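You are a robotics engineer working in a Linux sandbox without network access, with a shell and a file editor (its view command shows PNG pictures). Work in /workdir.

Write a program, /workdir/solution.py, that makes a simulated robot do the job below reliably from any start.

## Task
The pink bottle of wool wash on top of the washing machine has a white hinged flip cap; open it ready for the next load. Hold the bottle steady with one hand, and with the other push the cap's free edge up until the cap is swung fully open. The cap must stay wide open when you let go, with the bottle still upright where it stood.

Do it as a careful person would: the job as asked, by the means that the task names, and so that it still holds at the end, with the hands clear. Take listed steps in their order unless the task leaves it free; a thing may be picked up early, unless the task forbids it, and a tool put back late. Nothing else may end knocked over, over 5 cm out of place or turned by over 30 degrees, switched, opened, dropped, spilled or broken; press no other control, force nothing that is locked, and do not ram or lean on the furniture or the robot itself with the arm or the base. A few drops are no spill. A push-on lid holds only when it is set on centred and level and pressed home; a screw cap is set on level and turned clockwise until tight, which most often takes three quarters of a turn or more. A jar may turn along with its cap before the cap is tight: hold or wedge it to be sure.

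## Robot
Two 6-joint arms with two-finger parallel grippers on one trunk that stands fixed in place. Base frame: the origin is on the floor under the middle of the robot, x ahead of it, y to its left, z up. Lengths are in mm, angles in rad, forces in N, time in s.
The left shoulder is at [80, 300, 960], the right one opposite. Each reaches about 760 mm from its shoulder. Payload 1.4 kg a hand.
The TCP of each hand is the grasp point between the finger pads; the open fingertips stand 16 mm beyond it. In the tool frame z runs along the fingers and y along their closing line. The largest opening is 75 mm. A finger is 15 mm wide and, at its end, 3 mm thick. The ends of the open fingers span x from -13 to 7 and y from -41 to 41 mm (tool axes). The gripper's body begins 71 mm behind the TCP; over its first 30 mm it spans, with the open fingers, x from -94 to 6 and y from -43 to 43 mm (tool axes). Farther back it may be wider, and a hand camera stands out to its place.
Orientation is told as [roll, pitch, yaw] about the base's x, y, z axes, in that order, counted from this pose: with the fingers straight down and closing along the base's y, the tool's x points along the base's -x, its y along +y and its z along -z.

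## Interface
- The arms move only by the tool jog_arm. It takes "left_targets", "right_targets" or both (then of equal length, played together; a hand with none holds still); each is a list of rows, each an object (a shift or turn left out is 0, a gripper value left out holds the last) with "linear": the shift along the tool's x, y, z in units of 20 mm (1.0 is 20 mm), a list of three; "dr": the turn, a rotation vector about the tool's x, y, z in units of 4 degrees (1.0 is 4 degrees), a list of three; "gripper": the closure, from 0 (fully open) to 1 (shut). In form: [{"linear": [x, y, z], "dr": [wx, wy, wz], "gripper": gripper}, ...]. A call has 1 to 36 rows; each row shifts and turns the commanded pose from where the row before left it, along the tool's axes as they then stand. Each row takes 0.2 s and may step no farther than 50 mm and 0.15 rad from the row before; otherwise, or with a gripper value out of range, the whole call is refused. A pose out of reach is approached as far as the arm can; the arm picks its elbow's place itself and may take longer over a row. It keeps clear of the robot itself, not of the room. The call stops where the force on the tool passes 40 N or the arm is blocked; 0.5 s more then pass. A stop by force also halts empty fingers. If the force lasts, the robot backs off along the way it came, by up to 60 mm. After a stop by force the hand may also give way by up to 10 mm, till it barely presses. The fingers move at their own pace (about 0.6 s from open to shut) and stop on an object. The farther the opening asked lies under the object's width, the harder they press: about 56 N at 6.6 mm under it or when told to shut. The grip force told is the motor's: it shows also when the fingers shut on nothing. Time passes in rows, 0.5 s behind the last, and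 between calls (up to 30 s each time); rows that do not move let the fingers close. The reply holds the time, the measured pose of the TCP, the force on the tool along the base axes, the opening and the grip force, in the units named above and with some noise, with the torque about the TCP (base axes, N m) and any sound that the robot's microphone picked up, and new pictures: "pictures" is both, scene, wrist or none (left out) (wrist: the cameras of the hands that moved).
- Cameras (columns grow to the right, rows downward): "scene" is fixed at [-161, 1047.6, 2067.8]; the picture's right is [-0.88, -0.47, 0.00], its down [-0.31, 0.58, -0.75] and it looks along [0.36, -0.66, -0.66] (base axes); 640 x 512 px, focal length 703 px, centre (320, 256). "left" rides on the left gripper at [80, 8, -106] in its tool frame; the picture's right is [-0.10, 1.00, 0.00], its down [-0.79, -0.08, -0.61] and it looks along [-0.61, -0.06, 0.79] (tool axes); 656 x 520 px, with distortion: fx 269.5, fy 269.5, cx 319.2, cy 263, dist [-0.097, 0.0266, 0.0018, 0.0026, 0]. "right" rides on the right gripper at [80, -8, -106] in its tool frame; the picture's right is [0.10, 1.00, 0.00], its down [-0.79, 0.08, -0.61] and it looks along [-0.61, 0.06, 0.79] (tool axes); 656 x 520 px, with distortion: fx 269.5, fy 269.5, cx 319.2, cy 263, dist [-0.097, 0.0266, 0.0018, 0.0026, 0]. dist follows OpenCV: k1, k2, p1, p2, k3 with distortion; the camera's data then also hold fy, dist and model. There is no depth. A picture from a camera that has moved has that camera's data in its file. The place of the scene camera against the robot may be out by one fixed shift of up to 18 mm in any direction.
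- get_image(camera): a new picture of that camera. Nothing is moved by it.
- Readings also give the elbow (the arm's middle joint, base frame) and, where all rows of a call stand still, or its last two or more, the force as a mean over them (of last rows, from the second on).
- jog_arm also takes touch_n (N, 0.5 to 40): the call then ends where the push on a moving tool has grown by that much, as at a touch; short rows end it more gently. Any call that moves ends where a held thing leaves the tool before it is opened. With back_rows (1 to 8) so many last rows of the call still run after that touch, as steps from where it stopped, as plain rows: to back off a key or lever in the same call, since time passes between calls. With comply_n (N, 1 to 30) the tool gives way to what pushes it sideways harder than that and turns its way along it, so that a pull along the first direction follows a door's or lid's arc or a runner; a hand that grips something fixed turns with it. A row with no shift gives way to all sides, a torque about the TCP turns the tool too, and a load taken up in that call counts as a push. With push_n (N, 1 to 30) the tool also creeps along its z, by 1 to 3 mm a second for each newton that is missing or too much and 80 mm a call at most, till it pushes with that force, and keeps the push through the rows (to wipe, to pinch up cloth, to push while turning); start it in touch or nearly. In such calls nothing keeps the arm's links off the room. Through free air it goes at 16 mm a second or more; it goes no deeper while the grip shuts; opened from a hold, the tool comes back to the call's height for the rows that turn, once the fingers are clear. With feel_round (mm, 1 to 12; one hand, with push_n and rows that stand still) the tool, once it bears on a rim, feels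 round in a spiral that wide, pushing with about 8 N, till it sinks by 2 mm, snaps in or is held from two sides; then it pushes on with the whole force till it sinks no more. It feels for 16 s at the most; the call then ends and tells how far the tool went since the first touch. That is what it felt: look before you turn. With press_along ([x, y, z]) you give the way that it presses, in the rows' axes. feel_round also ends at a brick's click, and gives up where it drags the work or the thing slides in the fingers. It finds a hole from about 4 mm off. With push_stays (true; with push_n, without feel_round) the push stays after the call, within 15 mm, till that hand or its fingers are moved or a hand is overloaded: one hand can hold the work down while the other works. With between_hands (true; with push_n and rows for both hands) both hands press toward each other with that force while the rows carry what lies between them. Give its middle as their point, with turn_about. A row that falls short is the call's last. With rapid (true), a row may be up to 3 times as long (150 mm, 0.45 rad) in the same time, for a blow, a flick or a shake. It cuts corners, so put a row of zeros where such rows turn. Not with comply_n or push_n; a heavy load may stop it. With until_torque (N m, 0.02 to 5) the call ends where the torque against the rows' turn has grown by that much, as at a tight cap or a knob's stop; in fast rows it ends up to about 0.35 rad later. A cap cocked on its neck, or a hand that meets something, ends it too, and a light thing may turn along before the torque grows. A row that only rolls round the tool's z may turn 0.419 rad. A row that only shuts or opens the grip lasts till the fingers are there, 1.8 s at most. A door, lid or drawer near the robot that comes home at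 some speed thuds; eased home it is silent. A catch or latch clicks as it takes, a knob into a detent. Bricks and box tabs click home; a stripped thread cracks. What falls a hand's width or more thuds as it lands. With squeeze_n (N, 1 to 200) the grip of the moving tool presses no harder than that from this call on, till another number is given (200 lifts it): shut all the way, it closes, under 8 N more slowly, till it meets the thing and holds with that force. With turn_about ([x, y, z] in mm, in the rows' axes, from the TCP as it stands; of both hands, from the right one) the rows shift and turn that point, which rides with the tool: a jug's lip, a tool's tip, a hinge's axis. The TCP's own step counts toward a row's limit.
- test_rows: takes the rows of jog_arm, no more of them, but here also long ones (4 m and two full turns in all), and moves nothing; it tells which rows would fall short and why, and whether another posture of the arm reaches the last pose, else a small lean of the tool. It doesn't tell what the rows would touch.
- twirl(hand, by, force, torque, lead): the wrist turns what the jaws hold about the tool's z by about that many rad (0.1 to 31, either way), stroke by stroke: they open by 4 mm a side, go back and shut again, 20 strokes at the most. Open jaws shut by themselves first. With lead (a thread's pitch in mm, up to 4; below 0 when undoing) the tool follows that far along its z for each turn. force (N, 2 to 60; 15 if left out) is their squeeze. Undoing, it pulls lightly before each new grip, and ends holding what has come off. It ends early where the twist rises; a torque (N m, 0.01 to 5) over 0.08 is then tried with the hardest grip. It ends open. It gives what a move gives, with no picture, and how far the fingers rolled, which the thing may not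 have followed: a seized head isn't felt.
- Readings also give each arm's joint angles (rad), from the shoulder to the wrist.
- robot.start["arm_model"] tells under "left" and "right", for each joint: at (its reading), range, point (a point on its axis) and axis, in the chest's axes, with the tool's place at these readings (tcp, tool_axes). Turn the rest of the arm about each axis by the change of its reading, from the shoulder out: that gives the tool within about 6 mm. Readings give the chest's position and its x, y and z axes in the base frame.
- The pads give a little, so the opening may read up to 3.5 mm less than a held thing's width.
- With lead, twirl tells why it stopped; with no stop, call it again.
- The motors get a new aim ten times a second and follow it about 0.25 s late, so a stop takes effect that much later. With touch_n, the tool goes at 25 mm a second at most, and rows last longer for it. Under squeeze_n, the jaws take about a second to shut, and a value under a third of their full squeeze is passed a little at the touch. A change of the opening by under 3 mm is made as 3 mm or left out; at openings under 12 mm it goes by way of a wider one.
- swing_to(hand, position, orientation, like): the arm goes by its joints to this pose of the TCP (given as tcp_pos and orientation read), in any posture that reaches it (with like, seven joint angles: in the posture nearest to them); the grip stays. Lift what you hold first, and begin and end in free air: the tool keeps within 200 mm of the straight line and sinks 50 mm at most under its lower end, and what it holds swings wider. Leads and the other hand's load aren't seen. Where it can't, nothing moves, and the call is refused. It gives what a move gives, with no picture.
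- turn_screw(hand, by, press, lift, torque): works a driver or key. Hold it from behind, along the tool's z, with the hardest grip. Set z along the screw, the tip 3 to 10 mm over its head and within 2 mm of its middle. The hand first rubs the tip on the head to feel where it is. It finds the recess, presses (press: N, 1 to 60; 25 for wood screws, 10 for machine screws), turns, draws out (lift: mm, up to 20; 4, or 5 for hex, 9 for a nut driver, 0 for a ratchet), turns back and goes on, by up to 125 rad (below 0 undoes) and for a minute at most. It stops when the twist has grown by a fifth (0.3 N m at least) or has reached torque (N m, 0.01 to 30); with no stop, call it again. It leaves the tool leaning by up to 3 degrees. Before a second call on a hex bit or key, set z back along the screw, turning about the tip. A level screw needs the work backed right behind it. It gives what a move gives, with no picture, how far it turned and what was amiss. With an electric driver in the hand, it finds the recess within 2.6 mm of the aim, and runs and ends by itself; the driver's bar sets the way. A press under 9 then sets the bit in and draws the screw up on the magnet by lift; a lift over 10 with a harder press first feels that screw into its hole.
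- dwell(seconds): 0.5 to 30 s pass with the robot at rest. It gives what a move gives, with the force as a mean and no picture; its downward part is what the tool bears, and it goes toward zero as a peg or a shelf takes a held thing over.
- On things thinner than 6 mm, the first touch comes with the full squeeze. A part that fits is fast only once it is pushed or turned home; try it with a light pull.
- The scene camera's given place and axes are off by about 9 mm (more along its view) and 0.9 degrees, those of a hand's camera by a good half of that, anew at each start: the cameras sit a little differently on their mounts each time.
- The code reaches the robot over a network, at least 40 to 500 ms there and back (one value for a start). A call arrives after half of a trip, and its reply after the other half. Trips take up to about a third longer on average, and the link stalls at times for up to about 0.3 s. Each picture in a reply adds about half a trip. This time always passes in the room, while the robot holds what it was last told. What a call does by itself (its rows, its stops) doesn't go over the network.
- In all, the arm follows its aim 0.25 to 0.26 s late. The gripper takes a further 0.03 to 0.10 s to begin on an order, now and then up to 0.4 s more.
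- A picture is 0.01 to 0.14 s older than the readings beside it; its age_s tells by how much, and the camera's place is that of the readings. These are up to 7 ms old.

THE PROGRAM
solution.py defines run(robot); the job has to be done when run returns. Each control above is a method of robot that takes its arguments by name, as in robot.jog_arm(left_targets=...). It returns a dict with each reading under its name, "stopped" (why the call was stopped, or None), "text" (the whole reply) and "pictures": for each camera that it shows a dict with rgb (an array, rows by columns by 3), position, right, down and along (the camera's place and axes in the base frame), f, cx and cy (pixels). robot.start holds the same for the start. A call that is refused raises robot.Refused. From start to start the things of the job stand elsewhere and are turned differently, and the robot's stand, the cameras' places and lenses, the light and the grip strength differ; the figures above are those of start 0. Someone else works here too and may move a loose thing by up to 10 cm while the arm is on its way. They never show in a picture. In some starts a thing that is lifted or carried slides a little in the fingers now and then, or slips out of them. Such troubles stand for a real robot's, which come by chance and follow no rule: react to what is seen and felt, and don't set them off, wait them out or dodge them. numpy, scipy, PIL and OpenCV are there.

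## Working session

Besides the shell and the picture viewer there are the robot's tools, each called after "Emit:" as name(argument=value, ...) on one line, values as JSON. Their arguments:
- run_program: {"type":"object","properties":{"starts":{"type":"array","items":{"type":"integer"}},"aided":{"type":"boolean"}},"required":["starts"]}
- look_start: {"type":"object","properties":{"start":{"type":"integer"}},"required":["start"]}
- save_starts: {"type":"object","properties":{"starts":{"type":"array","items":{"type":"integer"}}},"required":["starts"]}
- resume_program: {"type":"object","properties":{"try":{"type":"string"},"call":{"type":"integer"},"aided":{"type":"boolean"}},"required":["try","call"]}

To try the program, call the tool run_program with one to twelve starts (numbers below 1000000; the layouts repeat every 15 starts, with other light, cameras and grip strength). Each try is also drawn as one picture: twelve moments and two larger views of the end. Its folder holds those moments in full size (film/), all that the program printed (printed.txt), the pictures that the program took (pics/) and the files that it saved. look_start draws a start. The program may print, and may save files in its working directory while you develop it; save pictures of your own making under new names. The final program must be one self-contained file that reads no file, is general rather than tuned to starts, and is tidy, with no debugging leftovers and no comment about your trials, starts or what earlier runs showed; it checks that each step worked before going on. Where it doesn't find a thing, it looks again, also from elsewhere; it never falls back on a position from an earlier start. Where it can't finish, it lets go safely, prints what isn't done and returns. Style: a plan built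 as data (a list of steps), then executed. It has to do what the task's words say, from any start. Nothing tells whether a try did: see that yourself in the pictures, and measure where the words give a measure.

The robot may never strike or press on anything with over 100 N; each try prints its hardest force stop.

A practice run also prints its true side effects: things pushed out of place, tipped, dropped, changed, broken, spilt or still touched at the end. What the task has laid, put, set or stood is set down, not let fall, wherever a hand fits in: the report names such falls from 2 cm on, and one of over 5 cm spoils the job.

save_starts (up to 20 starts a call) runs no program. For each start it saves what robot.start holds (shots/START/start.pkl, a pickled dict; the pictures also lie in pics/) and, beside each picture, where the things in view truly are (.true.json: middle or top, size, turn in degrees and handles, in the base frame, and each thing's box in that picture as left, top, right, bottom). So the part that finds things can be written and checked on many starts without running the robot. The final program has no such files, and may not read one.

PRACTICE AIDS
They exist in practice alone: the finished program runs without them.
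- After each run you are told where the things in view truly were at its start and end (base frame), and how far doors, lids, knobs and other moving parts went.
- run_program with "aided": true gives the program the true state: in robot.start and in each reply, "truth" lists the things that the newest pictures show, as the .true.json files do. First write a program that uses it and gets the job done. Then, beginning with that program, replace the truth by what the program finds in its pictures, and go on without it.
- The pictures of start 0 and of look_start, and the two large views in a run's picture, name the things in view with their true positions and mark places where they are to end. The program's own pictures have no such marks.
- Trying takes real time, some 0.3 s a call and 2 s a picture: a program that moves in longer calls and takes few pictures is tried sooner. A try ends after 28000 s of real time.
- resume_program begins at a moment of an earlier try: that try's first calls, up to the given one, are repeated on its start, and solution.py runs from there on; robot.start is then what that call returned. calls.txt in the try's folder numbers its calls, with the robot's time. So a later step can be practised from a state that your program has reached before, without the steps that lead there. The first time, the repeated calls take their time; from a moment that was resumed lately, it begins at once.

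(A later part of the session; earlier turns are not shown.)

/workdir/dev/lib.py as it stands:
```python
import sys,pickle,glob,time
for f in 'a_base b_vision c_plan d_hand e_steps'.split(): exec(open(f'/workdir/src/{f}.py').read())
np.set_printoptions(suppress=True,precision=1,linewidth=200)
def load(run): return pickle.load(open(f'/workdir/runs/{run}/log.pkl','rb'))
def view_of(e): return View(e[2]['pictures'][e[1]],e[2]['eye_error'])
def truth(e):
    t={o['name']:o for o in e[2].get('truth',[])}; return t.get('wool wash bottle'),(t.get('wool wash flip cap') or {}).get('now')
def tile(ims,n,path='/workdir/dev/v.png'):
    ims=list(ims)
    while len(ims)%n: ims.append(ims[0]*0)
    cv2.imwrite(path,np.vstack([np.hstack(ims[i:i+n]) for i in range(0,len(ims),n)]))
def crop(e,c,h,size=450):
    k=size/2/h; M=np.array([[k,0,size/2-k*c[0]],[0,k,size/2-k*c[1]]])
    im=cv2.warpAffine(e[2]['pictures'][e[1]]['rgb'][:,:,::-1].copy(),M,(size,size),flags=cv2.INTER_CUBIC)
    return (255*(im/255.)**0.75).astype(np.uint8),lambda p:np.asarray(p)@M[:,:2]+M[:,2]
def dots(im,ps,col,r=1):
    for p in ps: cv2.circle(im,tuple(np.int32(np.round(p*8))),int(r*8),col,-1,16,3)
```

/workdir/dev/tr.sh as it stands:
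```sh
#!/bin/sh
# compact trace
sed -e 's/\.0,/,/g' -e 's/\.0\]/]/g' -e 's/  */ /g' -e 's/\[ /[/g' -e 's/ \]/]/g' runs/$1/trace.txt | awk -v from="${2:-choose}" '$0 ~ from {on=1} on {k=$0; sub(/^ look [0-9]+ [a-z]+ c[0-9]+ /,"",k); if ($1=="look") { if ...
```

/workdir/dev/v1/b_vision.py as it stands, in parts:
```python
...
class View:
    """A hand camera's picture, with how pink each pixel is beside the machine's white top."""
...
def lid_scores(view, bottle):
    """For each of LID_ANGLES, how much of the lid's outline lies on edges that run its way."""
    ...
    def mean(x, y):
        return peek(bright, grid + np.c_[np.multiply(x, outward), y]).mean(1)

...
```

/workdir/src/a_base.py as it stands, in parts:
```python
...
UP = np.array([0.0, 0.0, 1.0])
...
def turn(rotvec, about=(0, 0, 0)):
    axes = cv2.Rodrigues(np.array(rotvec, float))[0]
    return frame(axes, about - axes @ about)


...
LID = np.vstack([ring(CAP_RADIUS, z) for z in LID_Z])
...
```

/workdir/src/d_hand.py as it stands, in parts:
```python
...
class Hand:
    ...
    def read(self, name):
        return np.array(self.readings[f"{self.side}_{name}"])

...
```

```bash
cd /workdir && cat dev/t_lid.py dev/t_lidshow.py; dev/tr.sh 038_start135 "LID 40" | cut -c1-150 | sed -n 9,36p; python dev/t_lidshow.py 038_start135:34,35,36,37
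```

```text
exec(open('/workdir/dev/lib.py').read())
from multiprocessing import Pool
def f(run):
    L=load(run[5:]); out=[]
    for i,e in enumerate(L):
        b,lid=truth(e)
        if lid is None or e[2]['station'] is None or b is None or b['tilt']>5: continue
        g=e[2].get('seen',e[2]['guess'])
        if apply(inv(g),e[2]['tool'][:3,3])[2]<150: continue
        v=view_of(e); B=fit_edges(v,g,(6,6,4,.015,.015,.002),False); s=lid_scores(v,B); near=abs(LID_ANGLES-lid)<9
        out.append((run[5:],i,e[2]['station'],lid,LID_ANGLES[s.argmax()],round(s[near].max(),2),round(s[abs(LID_ANGLES-lid)>15].max(),2)))
    return out
R=sum(Pool().map(f,sorted(sum((glob.glob('runs/'+a) for a in sys.argv[1:]),[]))),[])
err=np.array([r[4]-r[3] for r in R]); print(len(R),'wrong',(abs(err)>10).sum(),'sd',err[abs(err)<=10].std(),'true score pct',np.percentile([r[5]*100 for r in R],[1,10,50]),'false',np.percentile([r[6]*100 for r in R],[50,90,99]))
for r in sorted(R,key=lambda r:r[5]-r[6])[:12]: print(*r)
exec(open('/workdir/dev/lib.py').read())
ims=[]
for a in sys.argv[1:]:
    run,idx=a.split(':'); L=load(run)
    for i in map(int,idx.split(',')):
        e=L[i]; v=view_of(e); B=fit_edges(v,e[2].get('seen',e[2]['guess']),(6,6,4,.015,.015,.002),False); c=apply(B,[[-10,0,165]])
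        im,T=crop(e,v.project(c)[0],270*45/((c[0]-v.eye)@v.axes[2]),260); lid=truth(e)[1]
        if lid is not None:
            P=B@swing(lid); dots(im,T(along_outline(v,P,silhouette(v,P,LID),5)[1]),(0,255,0),.5)
        cv2.putText(im,f"{run[9:]}:{i} {e[1][0]} {e[2]['station']} {lid}",(3,14),0,.5,(0,255,255),1); ims.append(im)
tile(ims,7)
 settle right t187 [-0.5 -0.6 2.3] [-0.2 -0.2 0.]
 settle right t191 [-0.1 -0.3 -0.6] [-0.2 -0.3 0.]
 look 35 right c117 ([609, -136, 927], -106, 1) 130.0
 sight 35 right work d [3. 3.1 -2.4] [0.9 -0.6 -0.] like 0.93 off work [-47.6 -5.8 24.3] tilt [-2.1 -4.1]
 settle right t195 [0.4 0.1 -0.6] [-0.2 -0.2 0.3]
 sight 36 right work d [-1.1 0.1 -0.1] [-0.3 0.7 0.1] like 0.96 off work [-48.8 22. 23.4] tilt [-2.9 -4.]
 LID 15.0
 settle right t203 [0.3 1. -1.9] [-0.1 0.4 0.1]
 look 37 right c127 ([610, -136, 927], -106, 0) 130.0
 sight 37 right work d [-2.4 -9.2 3.4] [0.4 0.3 0.] like 0.94 off work [-1.9 35.9 -3.2] tilt [-3. -3.5]
 settle right t217 [-10.8 12.6 0.1] [0. 0.4 -1.5]
 look 38 right c138 ([626, -128, 927], -102, 0) 130.0
 sight 38 right work d [-9.7 -6.9 -6.3] [2.8 -0.4 0.] like 0.87 off work [-0.8 21.2 3.5] tilt [-1.4 -1.2]
 settle right t230 [-8.6 11.7 4.] [0. -0.9 -0.4]
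 look 39 right c149 ([635, -123, 927], -99, 0) 130.0
 sight 39 right work d [-6.4 -9.5 -1.8] [0.6 -0. 0.] like 0.86 off work [-2.1 21.6 4.] tilt [-1.1 -0.6]
 settle right t244 [-7.5 13.3 5.3] [0.4 -0.8 0.3]
 look 40 right c160 ([642, -118, 927], -97, 0) 130.0
 sight 40 right work d [-4.6 -7.7 -0.4] [0.1 -0.1 0.] like 0.84 off work [-2.8 21.1 4.1] tilt [-1. -0.6]
 settle right t258 [-6.9 13.6 5.5] [0.3 -1.3 0.6]
 look 41 right c171 ([648, -114, 927], -96, 0) 130.0
 sight 41 right work d [-2.9 -8. 0.7] [0.6 0.2 0.] like 0.83 off work [-4.2 21.9 3.] tilt [-0.9 0.1]
 TROUBLE the right hand stays 23 mm from its place
 holder moved [-23.9 -31.2 -17.1] [2.5 1.8 8.6] 45.3
 settle right t263 [0.4 -0.6 -2.7] [-0. 0.3 0.1]
 settle right t264 [-0.3 1. -2.9] [0.1 0.7 0.1]
 look 42 left c178 ([640, -116, 928], -98, 2) 130.0
 settle left t276 [1.3 -0.4 -0.8] [0.1 0.3 -0.1]
```

View /workdir/dev/v.png

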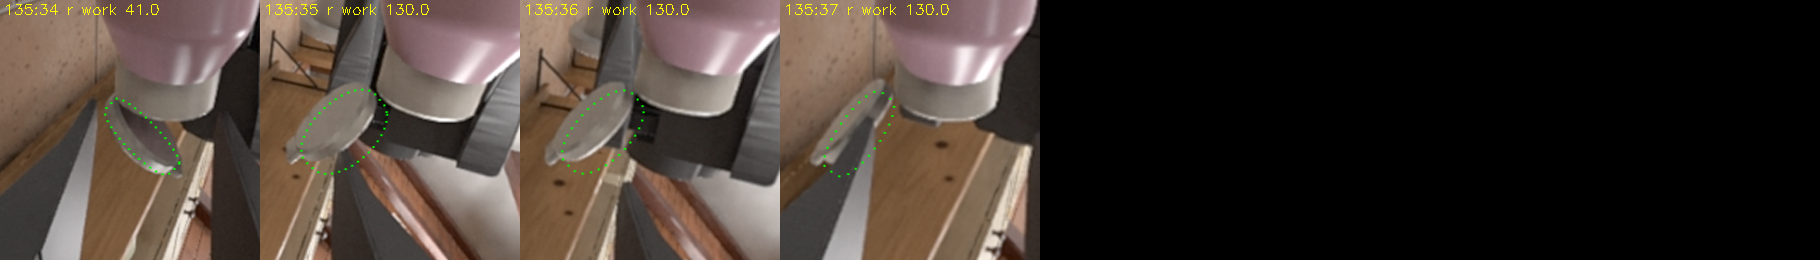

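```bash
cd /workdir && cat > dev/t_lidset.py <<'E'
# build a set of lid measurements (groups of sightings with truth) -> dev/lidset.pkl
exec(open('/workdir/dev/lib.py').read())
import re
G=[]
for run in sorted(sum((glob.glob('/workdir/runs/'+a) for a in sys.argv[1:]),[])):
    run=run.split('/')[-1]; L=load(run); idx=[]
    for l in open(f'/workdir/runs/{run}/trace.txt'):
        if l.startswith('  sight'): idx.append(int(l.split()[1]))
        if l.startswith('  LID'):
            g=idx[-3:] if L[idx[-1]][2]['station']=='beside' else idx[-2:]; t=[truth(L[i])[1] for i in g]
            if t[-1] is not None and all(x is None or abs(x-t[-1])<6 for x in t): G.append((run,g,t[-1],[(L[i][2]['pictures'][L[i][1]],L[i][2]['eye_error'],L[i][2]['seen']) for i in g],L[g[-1]][2]['station']))
pickle.dump(G,open('/workdir/dev/lidset.pkl','wb')); print(len(G))
E
python dev/t_lidset.py '034*' '035*' '036*' '037*128' '038*'
cat > dev/t_lid3.py <<'E'
exec(open('/workdir/dev/lib.py').read())
G=pickle.load(open('/workdir/dev/lidset.pkl','rb')); Y=np.arange(-27,28,3)
def f(k):
    run,g,t,S,st=G[k]; V=[(View(p,e),B) for p,e,B in S]
    return run,g,t,st,np.array([[lid_scores(v,B@turn(UP*np.radians(y))) for y in Y] for v,B in V])
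from multiprocessing import Pool
t0=time.time(); R=Pool().map(f,range(len(G))); print(time.time()-t0); pickle.dump(R,open('/workdir/dev/lidsc.pkl','wb'))
E
python dev/t_lid3.py
cat > dev/t_lid4.py <<'E'
import pickle,numpy as np
np.set_printoptions(suppress=True,precision=2,linewidth=200)
R=pickle.load(open('/workdir/dev/lidsc.pkl','rb')); A=np.arange(0,131,2.5); Y=np.arange(-27,28,3)
for name,ys,pen in(('none',[0],0),('6',[-12,-6,0,6,12],0),('6p',[-12,-6,0,6,12],.003),('9p',[-9,0,9],.003)):
    for errs in([0],[-3,3],[-9,9],[-12,12]):
        out=[]
        for run,g,t,st,s in R:
            for e in errs:
                m=(s.mean(0)[[list(Y).index(y+e) for y in ys]]-pen*abs(np.array(ys))[:,None]).max(0)
                out.append((A[m.argmax()]-t,m[abs(A-t)<9].max(),m[abs(A-t)>20].max(),t,run,g))
        d,a,b,t=np.array([o[:4] for o in out]).T
        print(name,errs,'wrong',(abs(d)>12).sum(),'/',len(d),'sd %.1f'%d[abs(d)<=12].std(),'open<122',((t>129)&(d<-8)).sum(),'true',np.percentile(a,[0,2,10,50]),'false',np.percentile(b,[50,90,98,100]),'margin',np.percentile(a-b,[0,2,10]))
        if name=='6p' and errs==[0]: W=sorted(out,key=lambda o:o[1]-o[2])[:8]
for o in W: print(np.array(o[:4]),*o[4:])
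E
python dev/t_lid4.py
```

```text
105
101.8832950592041
none [0] wrong 1 / 105 sd 1.2 open<122 1 true [0.09 0.24 0.32 0.45] false [0.16 0.26 0.32 0.38] margin [-0.07  0.07  0.15]
none [-3, 3] wrong 4 / 210 sd 1.6 open<122 4 true [0.06 0.2  0.31 0.44] false [0.16 0.25 0.32 0.37] margin [-0.09  0.07  0.13]
none [-9, 9] wrong 4 / 210 sd 2.6 open<122 5 true [0.04 0.16 0.24 0.36] false [0.16 0.24 0.31 0.38] margin [-0.15  0.02  0.07]
none [-12, 12] wrong 16 / 210 sd 3.0 open<122 18 true [0.04 0.14 0.22 0.31] false [0.16 0.23 0.3  0.38] margin [-0.2  -0.03  0.02]
6 [0] wrong 0 / 105 sd 1.4 open<122 0 true [0.21 0.28 0.34 0.47] false [0.18 0.29 0.33 0.38] margin [0.07 0.12 0.15]
6 [-3, 3] wrong 0 / 210 sd 1.2 open<122 0 true [0.23 0.29 0.34 0.47] false [0.18 0.29 0.34 0.38] margin [0.08 0.13 0.15]
6 [-9, 9] wrong 1 / 210 sd 1.3 open<122 1 true [0.14 0.25 0.34 0.47] false [0.18 0.29 0.34 0.38] margin [-0.03  0.09  0.15]
6 [-12, 12] wrong 1 / 210 sd 1.5 open<122 1 true [0.09 0.26 0.32 0.46] false [0.18 0.28 0.33 0.38] margin [-0.08  0.07  0.14]
6p [0] wrong 0 / 105 sd 1.5 open<122 0 true [0.21 0.27 0.33 0.46] false [0.17 0.28 0.32 0.38] margin [0.08 0.09 0.16]
6p [-3, 3] wrong 0 / 210 sd 1.3 open<122 0 true [0.21 0.27 0.34 0.46] false [0.16 0.27 0.33 0.37] margin [0.08 0.11 0.16]
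6p [-9, 9] wrong 1 / 210 sd 1.5 open<122 1 true [0.1  0.23 0.32 0.45] false [0.17 0.26 0.31 0.38] margin [-0.05  0.08  0.14]
6p [-12, 12] wrong 2 / 210 sd 1.6 open<122 2 true [0.06 0.23 0.3  0.43] false [0.17 0.25 0.31 0.38] margin [-0.09  0.06  0.12]
9p [0] wrong 0 / 105 sd 1.2 open<122 0 true [0.21 0.27 0.33 0.46] false [0.16 0.27 0.32 0.38] margin [0.08 0.09 0.15]
9p [-3, 3] wrong 0 / 210 sd 1.3 open<122 0 true [0.19 0.25 0.32 0.45] false [0.16 0.27 0.32 0.37] margin [0.04 0.08 0.15]
9p [-9, 9] wrong 2 / 210 sd 1.6 open<122 2 true [0.06 0.24 0.31 0.44] false [0.17 0.25 0.31 0.38] margin [-0.09  0.07  0.13]
9p [-12, 12] wrong 3 / 210 sd 1.5 open<122 3 true [0.06 0.19 0.29 0.42] false [0.17 0.25 0.31 0.38] margin [-0.09  0.04  0.11]
[-1.    0.27  0.19 41.  ] 038_start135 [33, 34]
[  0.     0.21   0.12 130.  ] 035_start112 [30, 31]
[  0.     0.25   0.16 130.  ] 038_start135 [35, 36]
[ 2.6  0.3  0.2 37.4] 035_start105 [28, 29]
[  0.     0.32   0.21 130.  ] 037_start128 [32, 33]
[ -7.5    0.36   0.23 130.  ] 038_start145 [37, 38]
[  0.     0.29   0.15 130.  ] 035_start109 [32, 33]
[ 2.1   0.33  0.19 42.9 ] 036_start129 [28, 29]
```

```bash
cd /workdir && python dev/t_lidshow.py 035_start112:30,31 037_start128:32,33 038_start145:37,38 035_start109:32,33 035_start105:28,29 036_start129:28,29 038_start135:33,34
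```

```text
(no output)
```

View /workdir/dev/v.png

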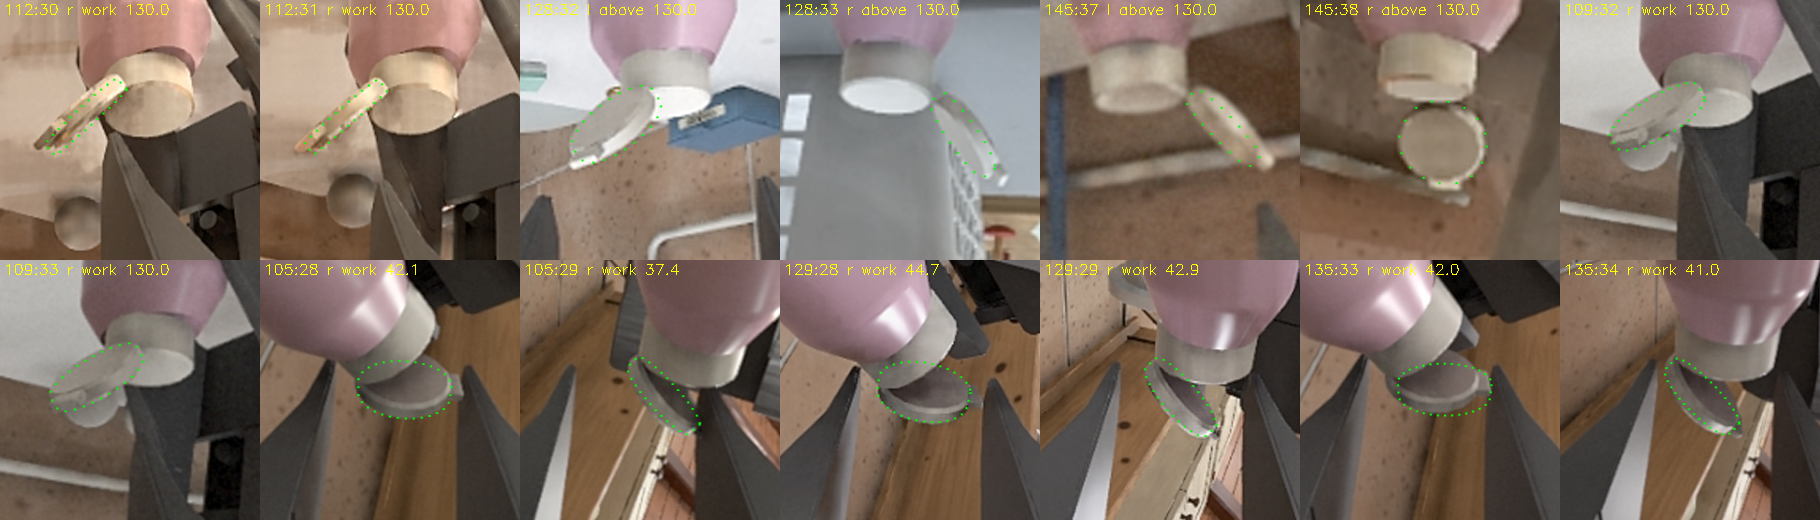

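```bash
cd /workdir && cat build.sh && wc -l src/* && cat src/a_base.py src/b_vision.py
```

```text
#!/bin/sh
cd /workdir; cat src/a_base.py src/b_vision.py src/c_plan.py src/d_hand.py src/e_steps.py > solution.py
[ "$1" = final ] || cat dev/harness.py "$@" >> solution.py
python -c "import ast;ast.parse(open('/workdir/solution.py').read())"
  154 src/a_base.py
  267 src/b_vision.py
  183 src/c_plan.py
  102 src/d_hand.py
  276 src/e_steps.py
  982 total
"""Open the flip cap of the pink wool wash bottle.

One hand holds the bottle down on the washing machine. The other sets one pad on the cap's free
edge, backs the hinge with the other pad, and pushes the edge up out of its catch; the first pad
alone then pushes it on over to the stop. The arms are soft and their readings are off by more
than the cap is thick, so each hand steers by where its own camera sees the bottle.

Lengths are in mm and poses are 4x4 matrices. The bottle's frame has its origin in the middle of
the foot, z up, and x toward the label and the cap's free edge.
"""
from collections import Counter, namedtuple
from contextlib import suppress
from itertools import cycle, islice, product

import cv2
import numpy as np
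from numpy.linalg import inv, norm
from scipy.ndimage import map_coordinates
from scipy.optimize import least_squares, lsq_linear
from scipy.spatial.distance import cdist
from scipy.spatial.transform import Rotation

UP = np.array([0.0, 0.0, 1.0])
FINGERS_DOWN = np.diag([-1.0, 1.0, -1.0])
SIDES = {"left": 1, "right": -1}

# The machine and the bottle.
MACHINE_TOP = 850.0
HALF_WIDTHS = np.array([23.0, 31.0])
PROFILE_Z = [-0.6, 30.0, 60.0, 90.0, 124.3, 139.0]
PROFILE_SCALE = [0.875, 0.96, 0.992, 0.97, 0.96, 0.672]
LABEL_Z, LABEL_SPAN = (23.7, 104.2), 1.04
CAP_RADIUS, COLLAR_Z, LID_Z = 16.0, (139.0, 154.0), (155.0, 159.6)
HINGE = np.array([-CAP_RADIUS, 0.0, LID_Z[0]])
UNLATCHED, LIFTED, OPEN_ENOUGH, WIDE_OPEN = 25.0, 42.0, 122.0, 130.0  # the lid's angle, degrees

# The hands and arms. The third joint reading is a dummy.
TIP_CORNER = np.array([6.0, 0.0, 16.0])
TIP_SPACING, FULL_OPENING, CAP_OPENING = 80.2, 75.0, 46.0
WRIST = np.array([-44.0, 0.0, -166.0])
ELBOW = 3
POSTURE = np.array([0.4, 0.2, 0.0, 2.2, -0.3, 1.57, 0.0])
JOINT_SPARE = np.radians([2, 2, 0, 32, 2, 2, 2])
JOINT_SLACK = np.radians([0.2, 0.8, 0.0, 0.6, 0.5, 0.4, 0.35])
JOINT_GIVE = 1 / np.array([80, 80, np.inf, 80, 20, 10, 10]) / 1000  # rad per N mm


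class Trouble(Exception):
    """A step did not work."""


class Slipped(Trouble):
    """What the fingers held has left them."""


# ---------------------------------------------------------------- geometry

def frame(axes=np.eye(3), origin=(0, 0, 0)):
    pose = np.eye(4)
    pose[:3, :3], pose[:3, 3] = axes, origin
    return pose


def shift(x=0.0, y=0.0, z=0.0):
    return frame(origin=(x, y, z))


def turn(rotvec, about=(0, 0, 0)):
    axes = cv2.Rodrigues(np.array(rotvec, float))[0]
    return frame(axes, about - axes @ about)


def rotvec(pose):
    return Rotation.from_matrix(pose[:3, :3]).as_rotvec()


def difference(goal, pose):
    return np.r_[goal[:3, 3] - pose[:3, 3], rotvec(goal @ inv(pose))]


def apply(pose, points):
    return np.asarray(points) @ pose[:3, :3].T + pose[:3, 3]


def pointing(heading, pitch):
    """Fingers along a heading and dipped by pitch (degrees), with the camera hanging below."""
    along_x = frame([[0, 0, 1], [0, 1, 0], [-1, 0, 0]])
    return turn(UP * np.radians(heading)) @ turn([0, np.radians(pitch), 0]) @ along_x


def swing(angle):
    """The lid's motion about its hinge, for an angle in degrees."""
    return turn([0, -np.radians(angle), 0], HINGE)


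def ring(half_widths, z, around=np.linspace(0, 2 * np.pi, 72, endpoint=False)):
    flat = np.c_[np.cos(around), np.sin(around)] * half_widths
    return np.c_[flat, np.broadcast_to(z, len(flat))]


BODY = np.vstack([ring(HALF_WIDTHS * k, z) for z, k in zip(PROFILE_Z, PROFILE_SCALE)])
COLLAR = np.vstack([ring(CAP_RADIUS, z) for z in COLLAR_Z])
LID = np.vstack([ring(CAP_RADIUS, z) for z in LID_Z])
TAB = np.array([[x, y, z] for x in (13, 20.5) for y in (-6, 6) for z in (157.3, 159.5)])


class Chain:
    """One arm's kinematics."""

    def __init__(self, model, chest):
        self.zero = np.array(model["at"])
        self.low, self.high = np.array(model["range"]).T
        self.points, self.axes = np.add(model["point"], chest), np.array(model["axis"])
        tool_axes = Rotation.from_matrix(np.transpose(model["tool_axes"])).as_matrix()
        self.tool = frame(tool_axes, np.add(model["tcp"], chest))

    def forward(self, joints):
        """The tool's pose, a point on each joint's axis, and the Jacobian."""
        pose, points, axes = np.eye(4), [], []
        for point, axis, angle in zip(self.points, self.axes, joints - self.zero):
            points.append(apply(pose, point))
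            axes.append(pose[:3, :3] @ axis)
            pose = pose @ turn(axis * angle, point)
        pose = pose @ self.tool
        jacobian = np.c_[np.cross(axes, pose[:3, 3] - points), axes].T * (JOINT_GIVE > 0)
        return pose, points, jacobian

    def reach(self, goal, joints=POSTURE):
        """Joint angles for a pose of the tool, or None."""
        weights = np.array([1 / 300] * 3 + [1] * 3)
        for _ in range(25):
            pose, _, jacobian = self.forward(joints)
            error = difference(goal, pose) * weights
            if norm(error) < 2e-4:
                return joints
            jacobian = jacobian * weights[:, None]
            step = np.linalg.solve(jacobian.T @ jacobian + 1e-3 * np.eye(7), jacobian.T @ error)
            joints = np.clip(joints + step / max(1, 2 * abs(step).max()), self.low, self.high)
        return None

    def nearest(self, goal, joints, spare=0.0):
        """Joint angles, spare rad above their lower limits; the tool leans rather than falls short."""
        low, high, weights = self.low + spare, self.high + 1e-9, np.array([1, 1, 1, 20, 20, 10])
        joints = np.clip(joints, low, high)
        for _ in range(20):
            pose, _, jacobian = self.forward(joints)
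            limits = np.clip([low - joints, high - joints], -0.2, 0.2)
            step = lsq_linear(np.vstack([jacobian * weights[:, None], 3 * np.eye(7)]),
                              np.r_[difference(goal, pose) * weights, np.zeros(7)], limits, "bvls").x
            joints = joints + step
            if norm(step) < 1e-4:
                break
        return joints


# ---------------------------------------------------------------- seeing

PINK, LABEL, CAP = 1, 2, 3
FIT_PIVOT = np.array([0.0, 0.0, 130.0])
LID_ANGLES = np.arange(0, WIDE_OPEN + 1, 2.5)


class View:
    """A hand camera's picture, with how pink each pixel is beside the machine's white top."""

    def __init__(self, picture, eye_error):
        self.eye = picture["position"] + eye_error
        axes = [picture[name] for name in ("right", "down", "along")]
        self.axes = Rotation.from_matrix(axes).as_matrix()
        self.lens = np.array([[picture["f"], 0, picture["cx"]],
                              [0, picture.get("fy", picture["f"]), picture["cy"]], [0, 0, 1]])
        self.distortion = np.array(picture.get("dist", np.zeros(5)), float)
        self.rgb = cv2.GaussianBlur(picture["rgb"].astype(np.float32), (0, 0), 0.8)

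        logs, grey = np.log(self.rgb + 8), self.rgb.mean(2)
        machine = (grey > np.percentile(grey, 75)) & (self.rgb.max(2) < 250)
        machine[len(grey) // 3:] = False
        if machine.any():
            logs -= np.median(logs[machine] - logs[machine][:, 1:2], axis=0)
        red, blue = logs[..., 0] - logs[..., 1], logs[..., 2] - logs[..., 1]
        self.bright = grey / np.float32(np.percentile(grey, 80))
        self.pink = np.clip((blue + 0.7 * red) / 0.22, 0, 1)
        self.pink *= (red > 0.03) & (red - blue < 0.42) & (self.bright > 0.2)

    def flatten(self, points):
        local = (points - self.eye) @ self.axes.T
        return local[:, :2] / np.maximum(local[:, 2:], 1)

    def project(self, points):
        x, y = self.flatten(points).clip(-2, 2).T
        k1, k2, p1, p2, k3 = self.distortion
        r2 = x * x + y * y
        k = 1 + r2 * (k1 + r2 * (k2 + r2 * k3)) + 2 * p1 * y + 2 * p2 * x
        return np.c_[x * k + p2 * r2, y * k + p1 * r2] @ self.lens[:2, :2] + self.lens[:2, 2]

    def ray(self, pixel):
        flat = cv2.undistortPoints(np.array([[pixel]], float), self.lens, self.distortion)
        return np.r_[flat.ravel(), 1] @ self.axes


def peek(image, pixels, how=cv2.INTER_LINEAR):
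    return cv2.remap(image, pixels.astype(np.float32), None, how, borderMode=cv2.BORDER_REPLICATE)


def silhouette(view, bottle, points):
    flat = view.flatten(apply(bottle, points)).astype(np.float32) * 1000
    return points[cv2.convexHull(flat, returnPoints=False).ravel()]


def outlines(view, bottle, lid_shut):
    """The bottle's parts from back to front, as (kind, outline in the bottle's frame)."""
    eye = apply(inv(bottle), view.eye)
    body = [(PINK, silhouette(view, bottle, BODY))]
    around = np.linspace(-LABEL_SPAN, LABEL_SPAN, 41)
    around = around[ring(1 / HALF_WIDTHS, 0, around) @ eye > 0.97]
    if len(around) > 1:
        rows = np.array([ring(HALF_WIDTHS * np.interp(z, PROFILE_Z, PROFILE_SCALE) + 0.85, z, around)
                         for z in np.linspace(*LABEL_Z, 8)])
        body.append((LABEL, np.vstack([rows[0], rows[1:-1, -1], rows[-1, ::-1], rows[-2:0:-1, 0]])))
    pieces = [np.vstack([COLLAR, LID]), TAB] if lid_shut else [COLLAR]
    cap = [(CAP, silhouette(view, bottle, piece)) for piece in pieces]
    return body + cap if eye[2] > COLLAR_Z[0] else cap + body


def paint(view, bottle, parts):
    image = np.zeros(view.pink.shape, np.uint8)
    for kind, outline in parts:
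        corners = np.round(view.project(apply(bottle, outline)) * 8).astype(np.int32)
        cv2.fillPoly(image, [corners], kind, shift=3)
    return image


def along_outline(view, bottle, outline, spacing):
    """Evenly spaced points of an outline, with their pixels and outward normals."""
    outline = np.vstack([outline, outline[:1]])
    corners = view.project(apply(bottle, outline))
    sides = np.diff(corners, axis=0)
    lengths = norm(sides, axis=1) + 1e-9
    starts = np.r_[0, np.cumsum(lengths)]
    at = np.arange(0.5, starts[-1], spacing)
    points = np.transpose([np.interp(at, starts, column) for column in outline.T])
    sense = np.sign(cv2.contourArea(corners.astype(np.float32), True))
    normals = sense * sides[:, ::-1] * [1, -1] / lengths[:, None]
    return points, view.project(apply(bottle, points)), normals[np.searchsorted(starts, at) - 1]


def across(pixels, normals, offsets):
    return pixels[:, None] + normals[:, None] * np.reshape(offsets, (-1, 1))


def visible_edges(view, bottle, lid_shut):
    """Points of the edges that should show: place, pixel, normal, and which way pink ends."""
    parts = outlines(view, bottle, lid_shut)
    painted, behind, found = paint(view, bottle, parts), [0], []
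    for kind, outline in parts:
        points, pixels, normals = along_outline(view, bottle, outline, 2 if kind == CAP else 3)
        if len(points):
            inside, outside = peek(painted, across(pixels, normals, [-1.8, 2.2]), cv2.INTER_NEAREST).T
            keep = (inside == kind) & (outside != kind) & np.isin(outside, behind)
            keep &= ((pixels > 3) & (pixels < np.array(painted.shape[::-1]) - 4)).all(1)
            pink_ends = (inside == PINK) * 1 - (outside == PINK)
            found.append([a[keep] for a in (points, pixels, normals, pink_ends)])
        behind.append(kind)
    if sum(len(part[0]) for part in found) < 20:
        raise Trouble("the bottle is out of the picture")
    return [np.concatenate(column) for column in zip(*found)]


def find_edges(view, pixels, normals, pink_ends, window):
    """How far along each normal the picture has such an edge, and whether it has one."""
    offsets = np.arange(-window - 2, window + 2.01, 0.5)
    lines = across(pixels, normals, offsets)
    colour, pink, offsets = peek(view.rgb, lines), peek(view.pink, lines), offsets[4:-4]
    slope = norm(colour[:, 6:-2] - colour[:, 2:-6], axis=2)
    before, after, way = pink[:, :-8], pink[:, 8:], pink_ends[:, None]
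    suits = np.where(way != 0, np.clip(((before - after) * way - 0.25) / 0.3, 0, 1),
                     np.maximum(before, after) < 0.5)
    score = (slope * suits * np.exp(-0.5 * (offsets / window) ** 2))[:, 1:-1]
    score *= (slope[:, 1:-1] >= slope[:, :-2]) & (slope[:, 1:-1] > slope[:, 2:])
    best, rows = score.argmax(1) + 1, np.arange(len(pixels))
    a, b, c = (slope[rows, best + k] for k in (-1, 0, 1))
    exact = offsets[best] + 0.25 * (a - c) / np.minimum(a - 2 * b + c, -1e-6)
    return exact, score.max(1) > np.where(pink_ends != 0, 6, 14)


def fit_edges(view, guess, doubt, lid_shut=True, windows=(14, 10, 6, 4, 3, 2.5)):
    """The pose that puts the bottle's edges on the picture's; doubt is the guess's, mm and rad."""
    def varied(change):
        return shift(*change[:3]) @ turn(change[3:], apply(guess, FIT_PIVOT)) @ guess

    def misses(change):
        off = view.project(apply(varied(change), points)) - pixels
        off, scale = ((off * normals).sum(1) - offsets)[good], window / 4
        return np.r_[np.sign(off) * scale * np.sqrt(np.log1p((off / scale) ** 2)), change / doubt]

    change = np.zeros(6)
    for window in windows:
        points, pixels, normals, pink_ends = visible_edges(view, varied(change), lid_shut)
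        offsets, good = find_edges(view, pixels, normals, pink_ends, window)
        good &= (pink_ends != 0) | (window < 5)
        change = least_squares(misses, change, x_scale=doubt, max_nfev=12).x
    return varied(change)


def pink_patches(view):
    """Masks of the picture's pink patches, the largest first."""
    pink = cv2.morphologyEx(np.uint8(view.pink > 0.6), cv2.MORPH_OPEN, np.ones((3, 3)))
    _, labels, stats, _ = cv2.connectedComponentsWithStats(pink)
    areas = stats[1:, cv2.CC_STAT_AREA]
    masks = [labels == i + 1 for i in np.argsort(-areas)[:6] if areas[i] > 25]
    return [mask for mask in masks if np.percentile(view.pink[mask], 75) > 0.8]


def middle(mask):
    moments = cv2.moments(cv2.convexHull(cv2.findNonZero(np.uint8(mask))))
    return np.array([moments["m10"], moments["m01"]]) / max(moments["m00"], 1)


def centre_on_pink(view, guess):
    """The guess, moved across the line of sight until it covers the pink patches near it."""
    waist = apply(guess, UP * 70)
    scale = view.lens[0, 0] / norm(waist - view.eye)
    patches = [mask for mask in pink_patches(view) if mask.sum() > 60 * scale ** 2
               and norm(np.cross(waist - view.eye, (ray := view.ray(middle(mask))))) < 125 * norm(ray)]
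    if not patches:
        raise Trouble("no bottle shows where it should be")
    seen = view.ray(middle(np.any(patches, axis=0)))
    for _ in range(3):
        drawn = paint(view, guess, outlines(view, guess, True)) == PINK
        if not drawn.any():
            raise Trouble("the bottle is out of the picture")
        guess = shift(*((waist - view.eye) @ view.axes[2] * (seen - view.ray(middle(drawn))))) @ guess
    return guess


def likeness(view, bottle):
    """Overlap, 0 to 1, of the pink that should show and the pink that does; fingers don't count."""
    painted = paint(view, bottle, outlines(view, bottle, True))
    near = cv2.dilate(painted, np.ones((15, 15))) > 0
    seen = view.pink[near] > 0.5
    drawn = (painted[near] == PINK) & (seen | (view.bright[near] > 0.45))
    return (seen & drawn).sum() / max((seen | drawn).sum(), 0.5 * (painted == PINK).sum(), 1)


def standing(x, y, facing):
    return shift(x, y, MACHINE_TOP) @ turn(UP * facing)


def facing_of(bottle):
    return np.arctan2(bottle[1, 0], bottle[0, 0])


def search_view(view, facings):
    """For each way the bottle may face, its best pose in this view and how well that matches."""
    for patch in pink_patches(view):
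        ray = view.ray(middle(patch))
        x, y, _ = view.eye + ray * (MACHINE_TOP + 70 - view.eye[2]) / min(ray[2], -1e-3)
        if not (300 < x < 900 and abs(y) < 400):
            continue
        try:
            ray = apply(centre_on_pink(view, standing(x, y, 0)), UP * 70) - view.eye
            x, y, _ = view.eye + ray * (MACHINE_TOP + 70 - view.eye[2]) / ray[2]
            poses = [fit_edges(view, centre_on_pink(view, standing(x, y, facing)),
                               (40, 40, 12, 0.05, 0.05, 0.003), windows=(10, 6, 4, 2.5))
                     for facing in facings]
        except Trouble:
            continue
        scores = np.array([likeness(view, pose) for pose in poses])
        if scores.max() > 0.65:
            return poses, scores
    raise Trouble("the pink bottle is not in sight")


def find_bottle(views):
    """The bottle's pose as each view has it, facing the way that suits them all."""
    results = [search_view(view, np.radians(np.arange(0, 360, 10))) for view in views]
    best = sum(scores for _, scores in results).argmax()
    return [fit_edges(view, poses[best], (20, 20, 12, 0.05, 0.05, 0.1), windows=(4, 3, 2.5))
            for view, (poses, _) in zip(views, results)]


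def lid_scores(view, bottle):
    """For each of LID_ANGLES, how much of the lid's outline lies on edges that run its way."""
    logs = np.log(view.rgb + 8)
    slopes = [cv2.Sobel(logs, -1, *order, scale=1 / 8) for order in ((1, 0), (0, 1))]
    covered = cv2.dilate(paint(view, bottle, outlines(view, bottle, False)), np.ones((5, 5)))
    nudges = np.mgrid[-2:3, -2:3].reshape(2, -1).T * 200 / norm(apply(bottle, HINGE) - view.eye)
    scores = []
    for angle in LID_ANGLES:
        lid = bottle @ swing(angle)
        _, pixels, normals = along_outline(view, lid, silhouette(view, lid, LID), 1.5)
        shows = peek(covered, pixels[:, None], cv2.INTER_NEAREST)[:, 0] == 0
        dx, dy = (peek(slope, pixels[:, None] + nudges) for slope in slopes)
        nx, ny = normals.T[..., None, None]
        sharp, askew = norm(dx * nx + dy * ny, axis=2), norm(dx * ny - dy * nx, axis=2)
        fits = np.clip((sharp - 2.5 * askew) / (sharp + 0.03), 0, 1)[shows]
        scores.append((fits.sum(0) / (len(fits) + 8)).max())
    return np.array(scores)


def find_fingertip(bright, near, outward):
    """The pixel of a dark finger's tip, which points up in the picture."""
    grid = np.mgrid[-26:27, -26:27].reshape(2, -1).T[:, None] + np.round(near)
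    down = np.arange(4.0, 22.0, 2.0)

    def mean(x, y):
        return peek(bright, grid + np.c_[np.multiply(x, outward), y]).mean(1)

    def edge(start, way, low, high):
        steps = np.arange(low, high, 0.1)
        a, b = (map_coordinates(bright, (start + np.outer(steps + d, way)).T[::-1]) for d in (-0.7, 0.7))
        return steps[(b - a).argmax()]

    inside = np.maximum(mean(0.3 * down - 1, down), mean([0, 0], [3, 4]))
    around = [mean(5.5 + 0.8 * down, down), mean(-6.5 - 0.25 * down, down), mean([-2, 0, 2], [-3] * 3)]
    tip = grid[(np.min(around, 0) + 0.3 * np.mean(around, 0) - 1.3 * inside).argmax(), 0]
    for _ in range(2):
        tip[1] -= edge(tip, [0, -1], -3, 3)
        tip[0] += (edge(tip + [0, 2.5], [1, 0], 0, 7) - edge(tip + [0, 2.5], [-1, 0], 0, 7)) / 2
    return tip
```

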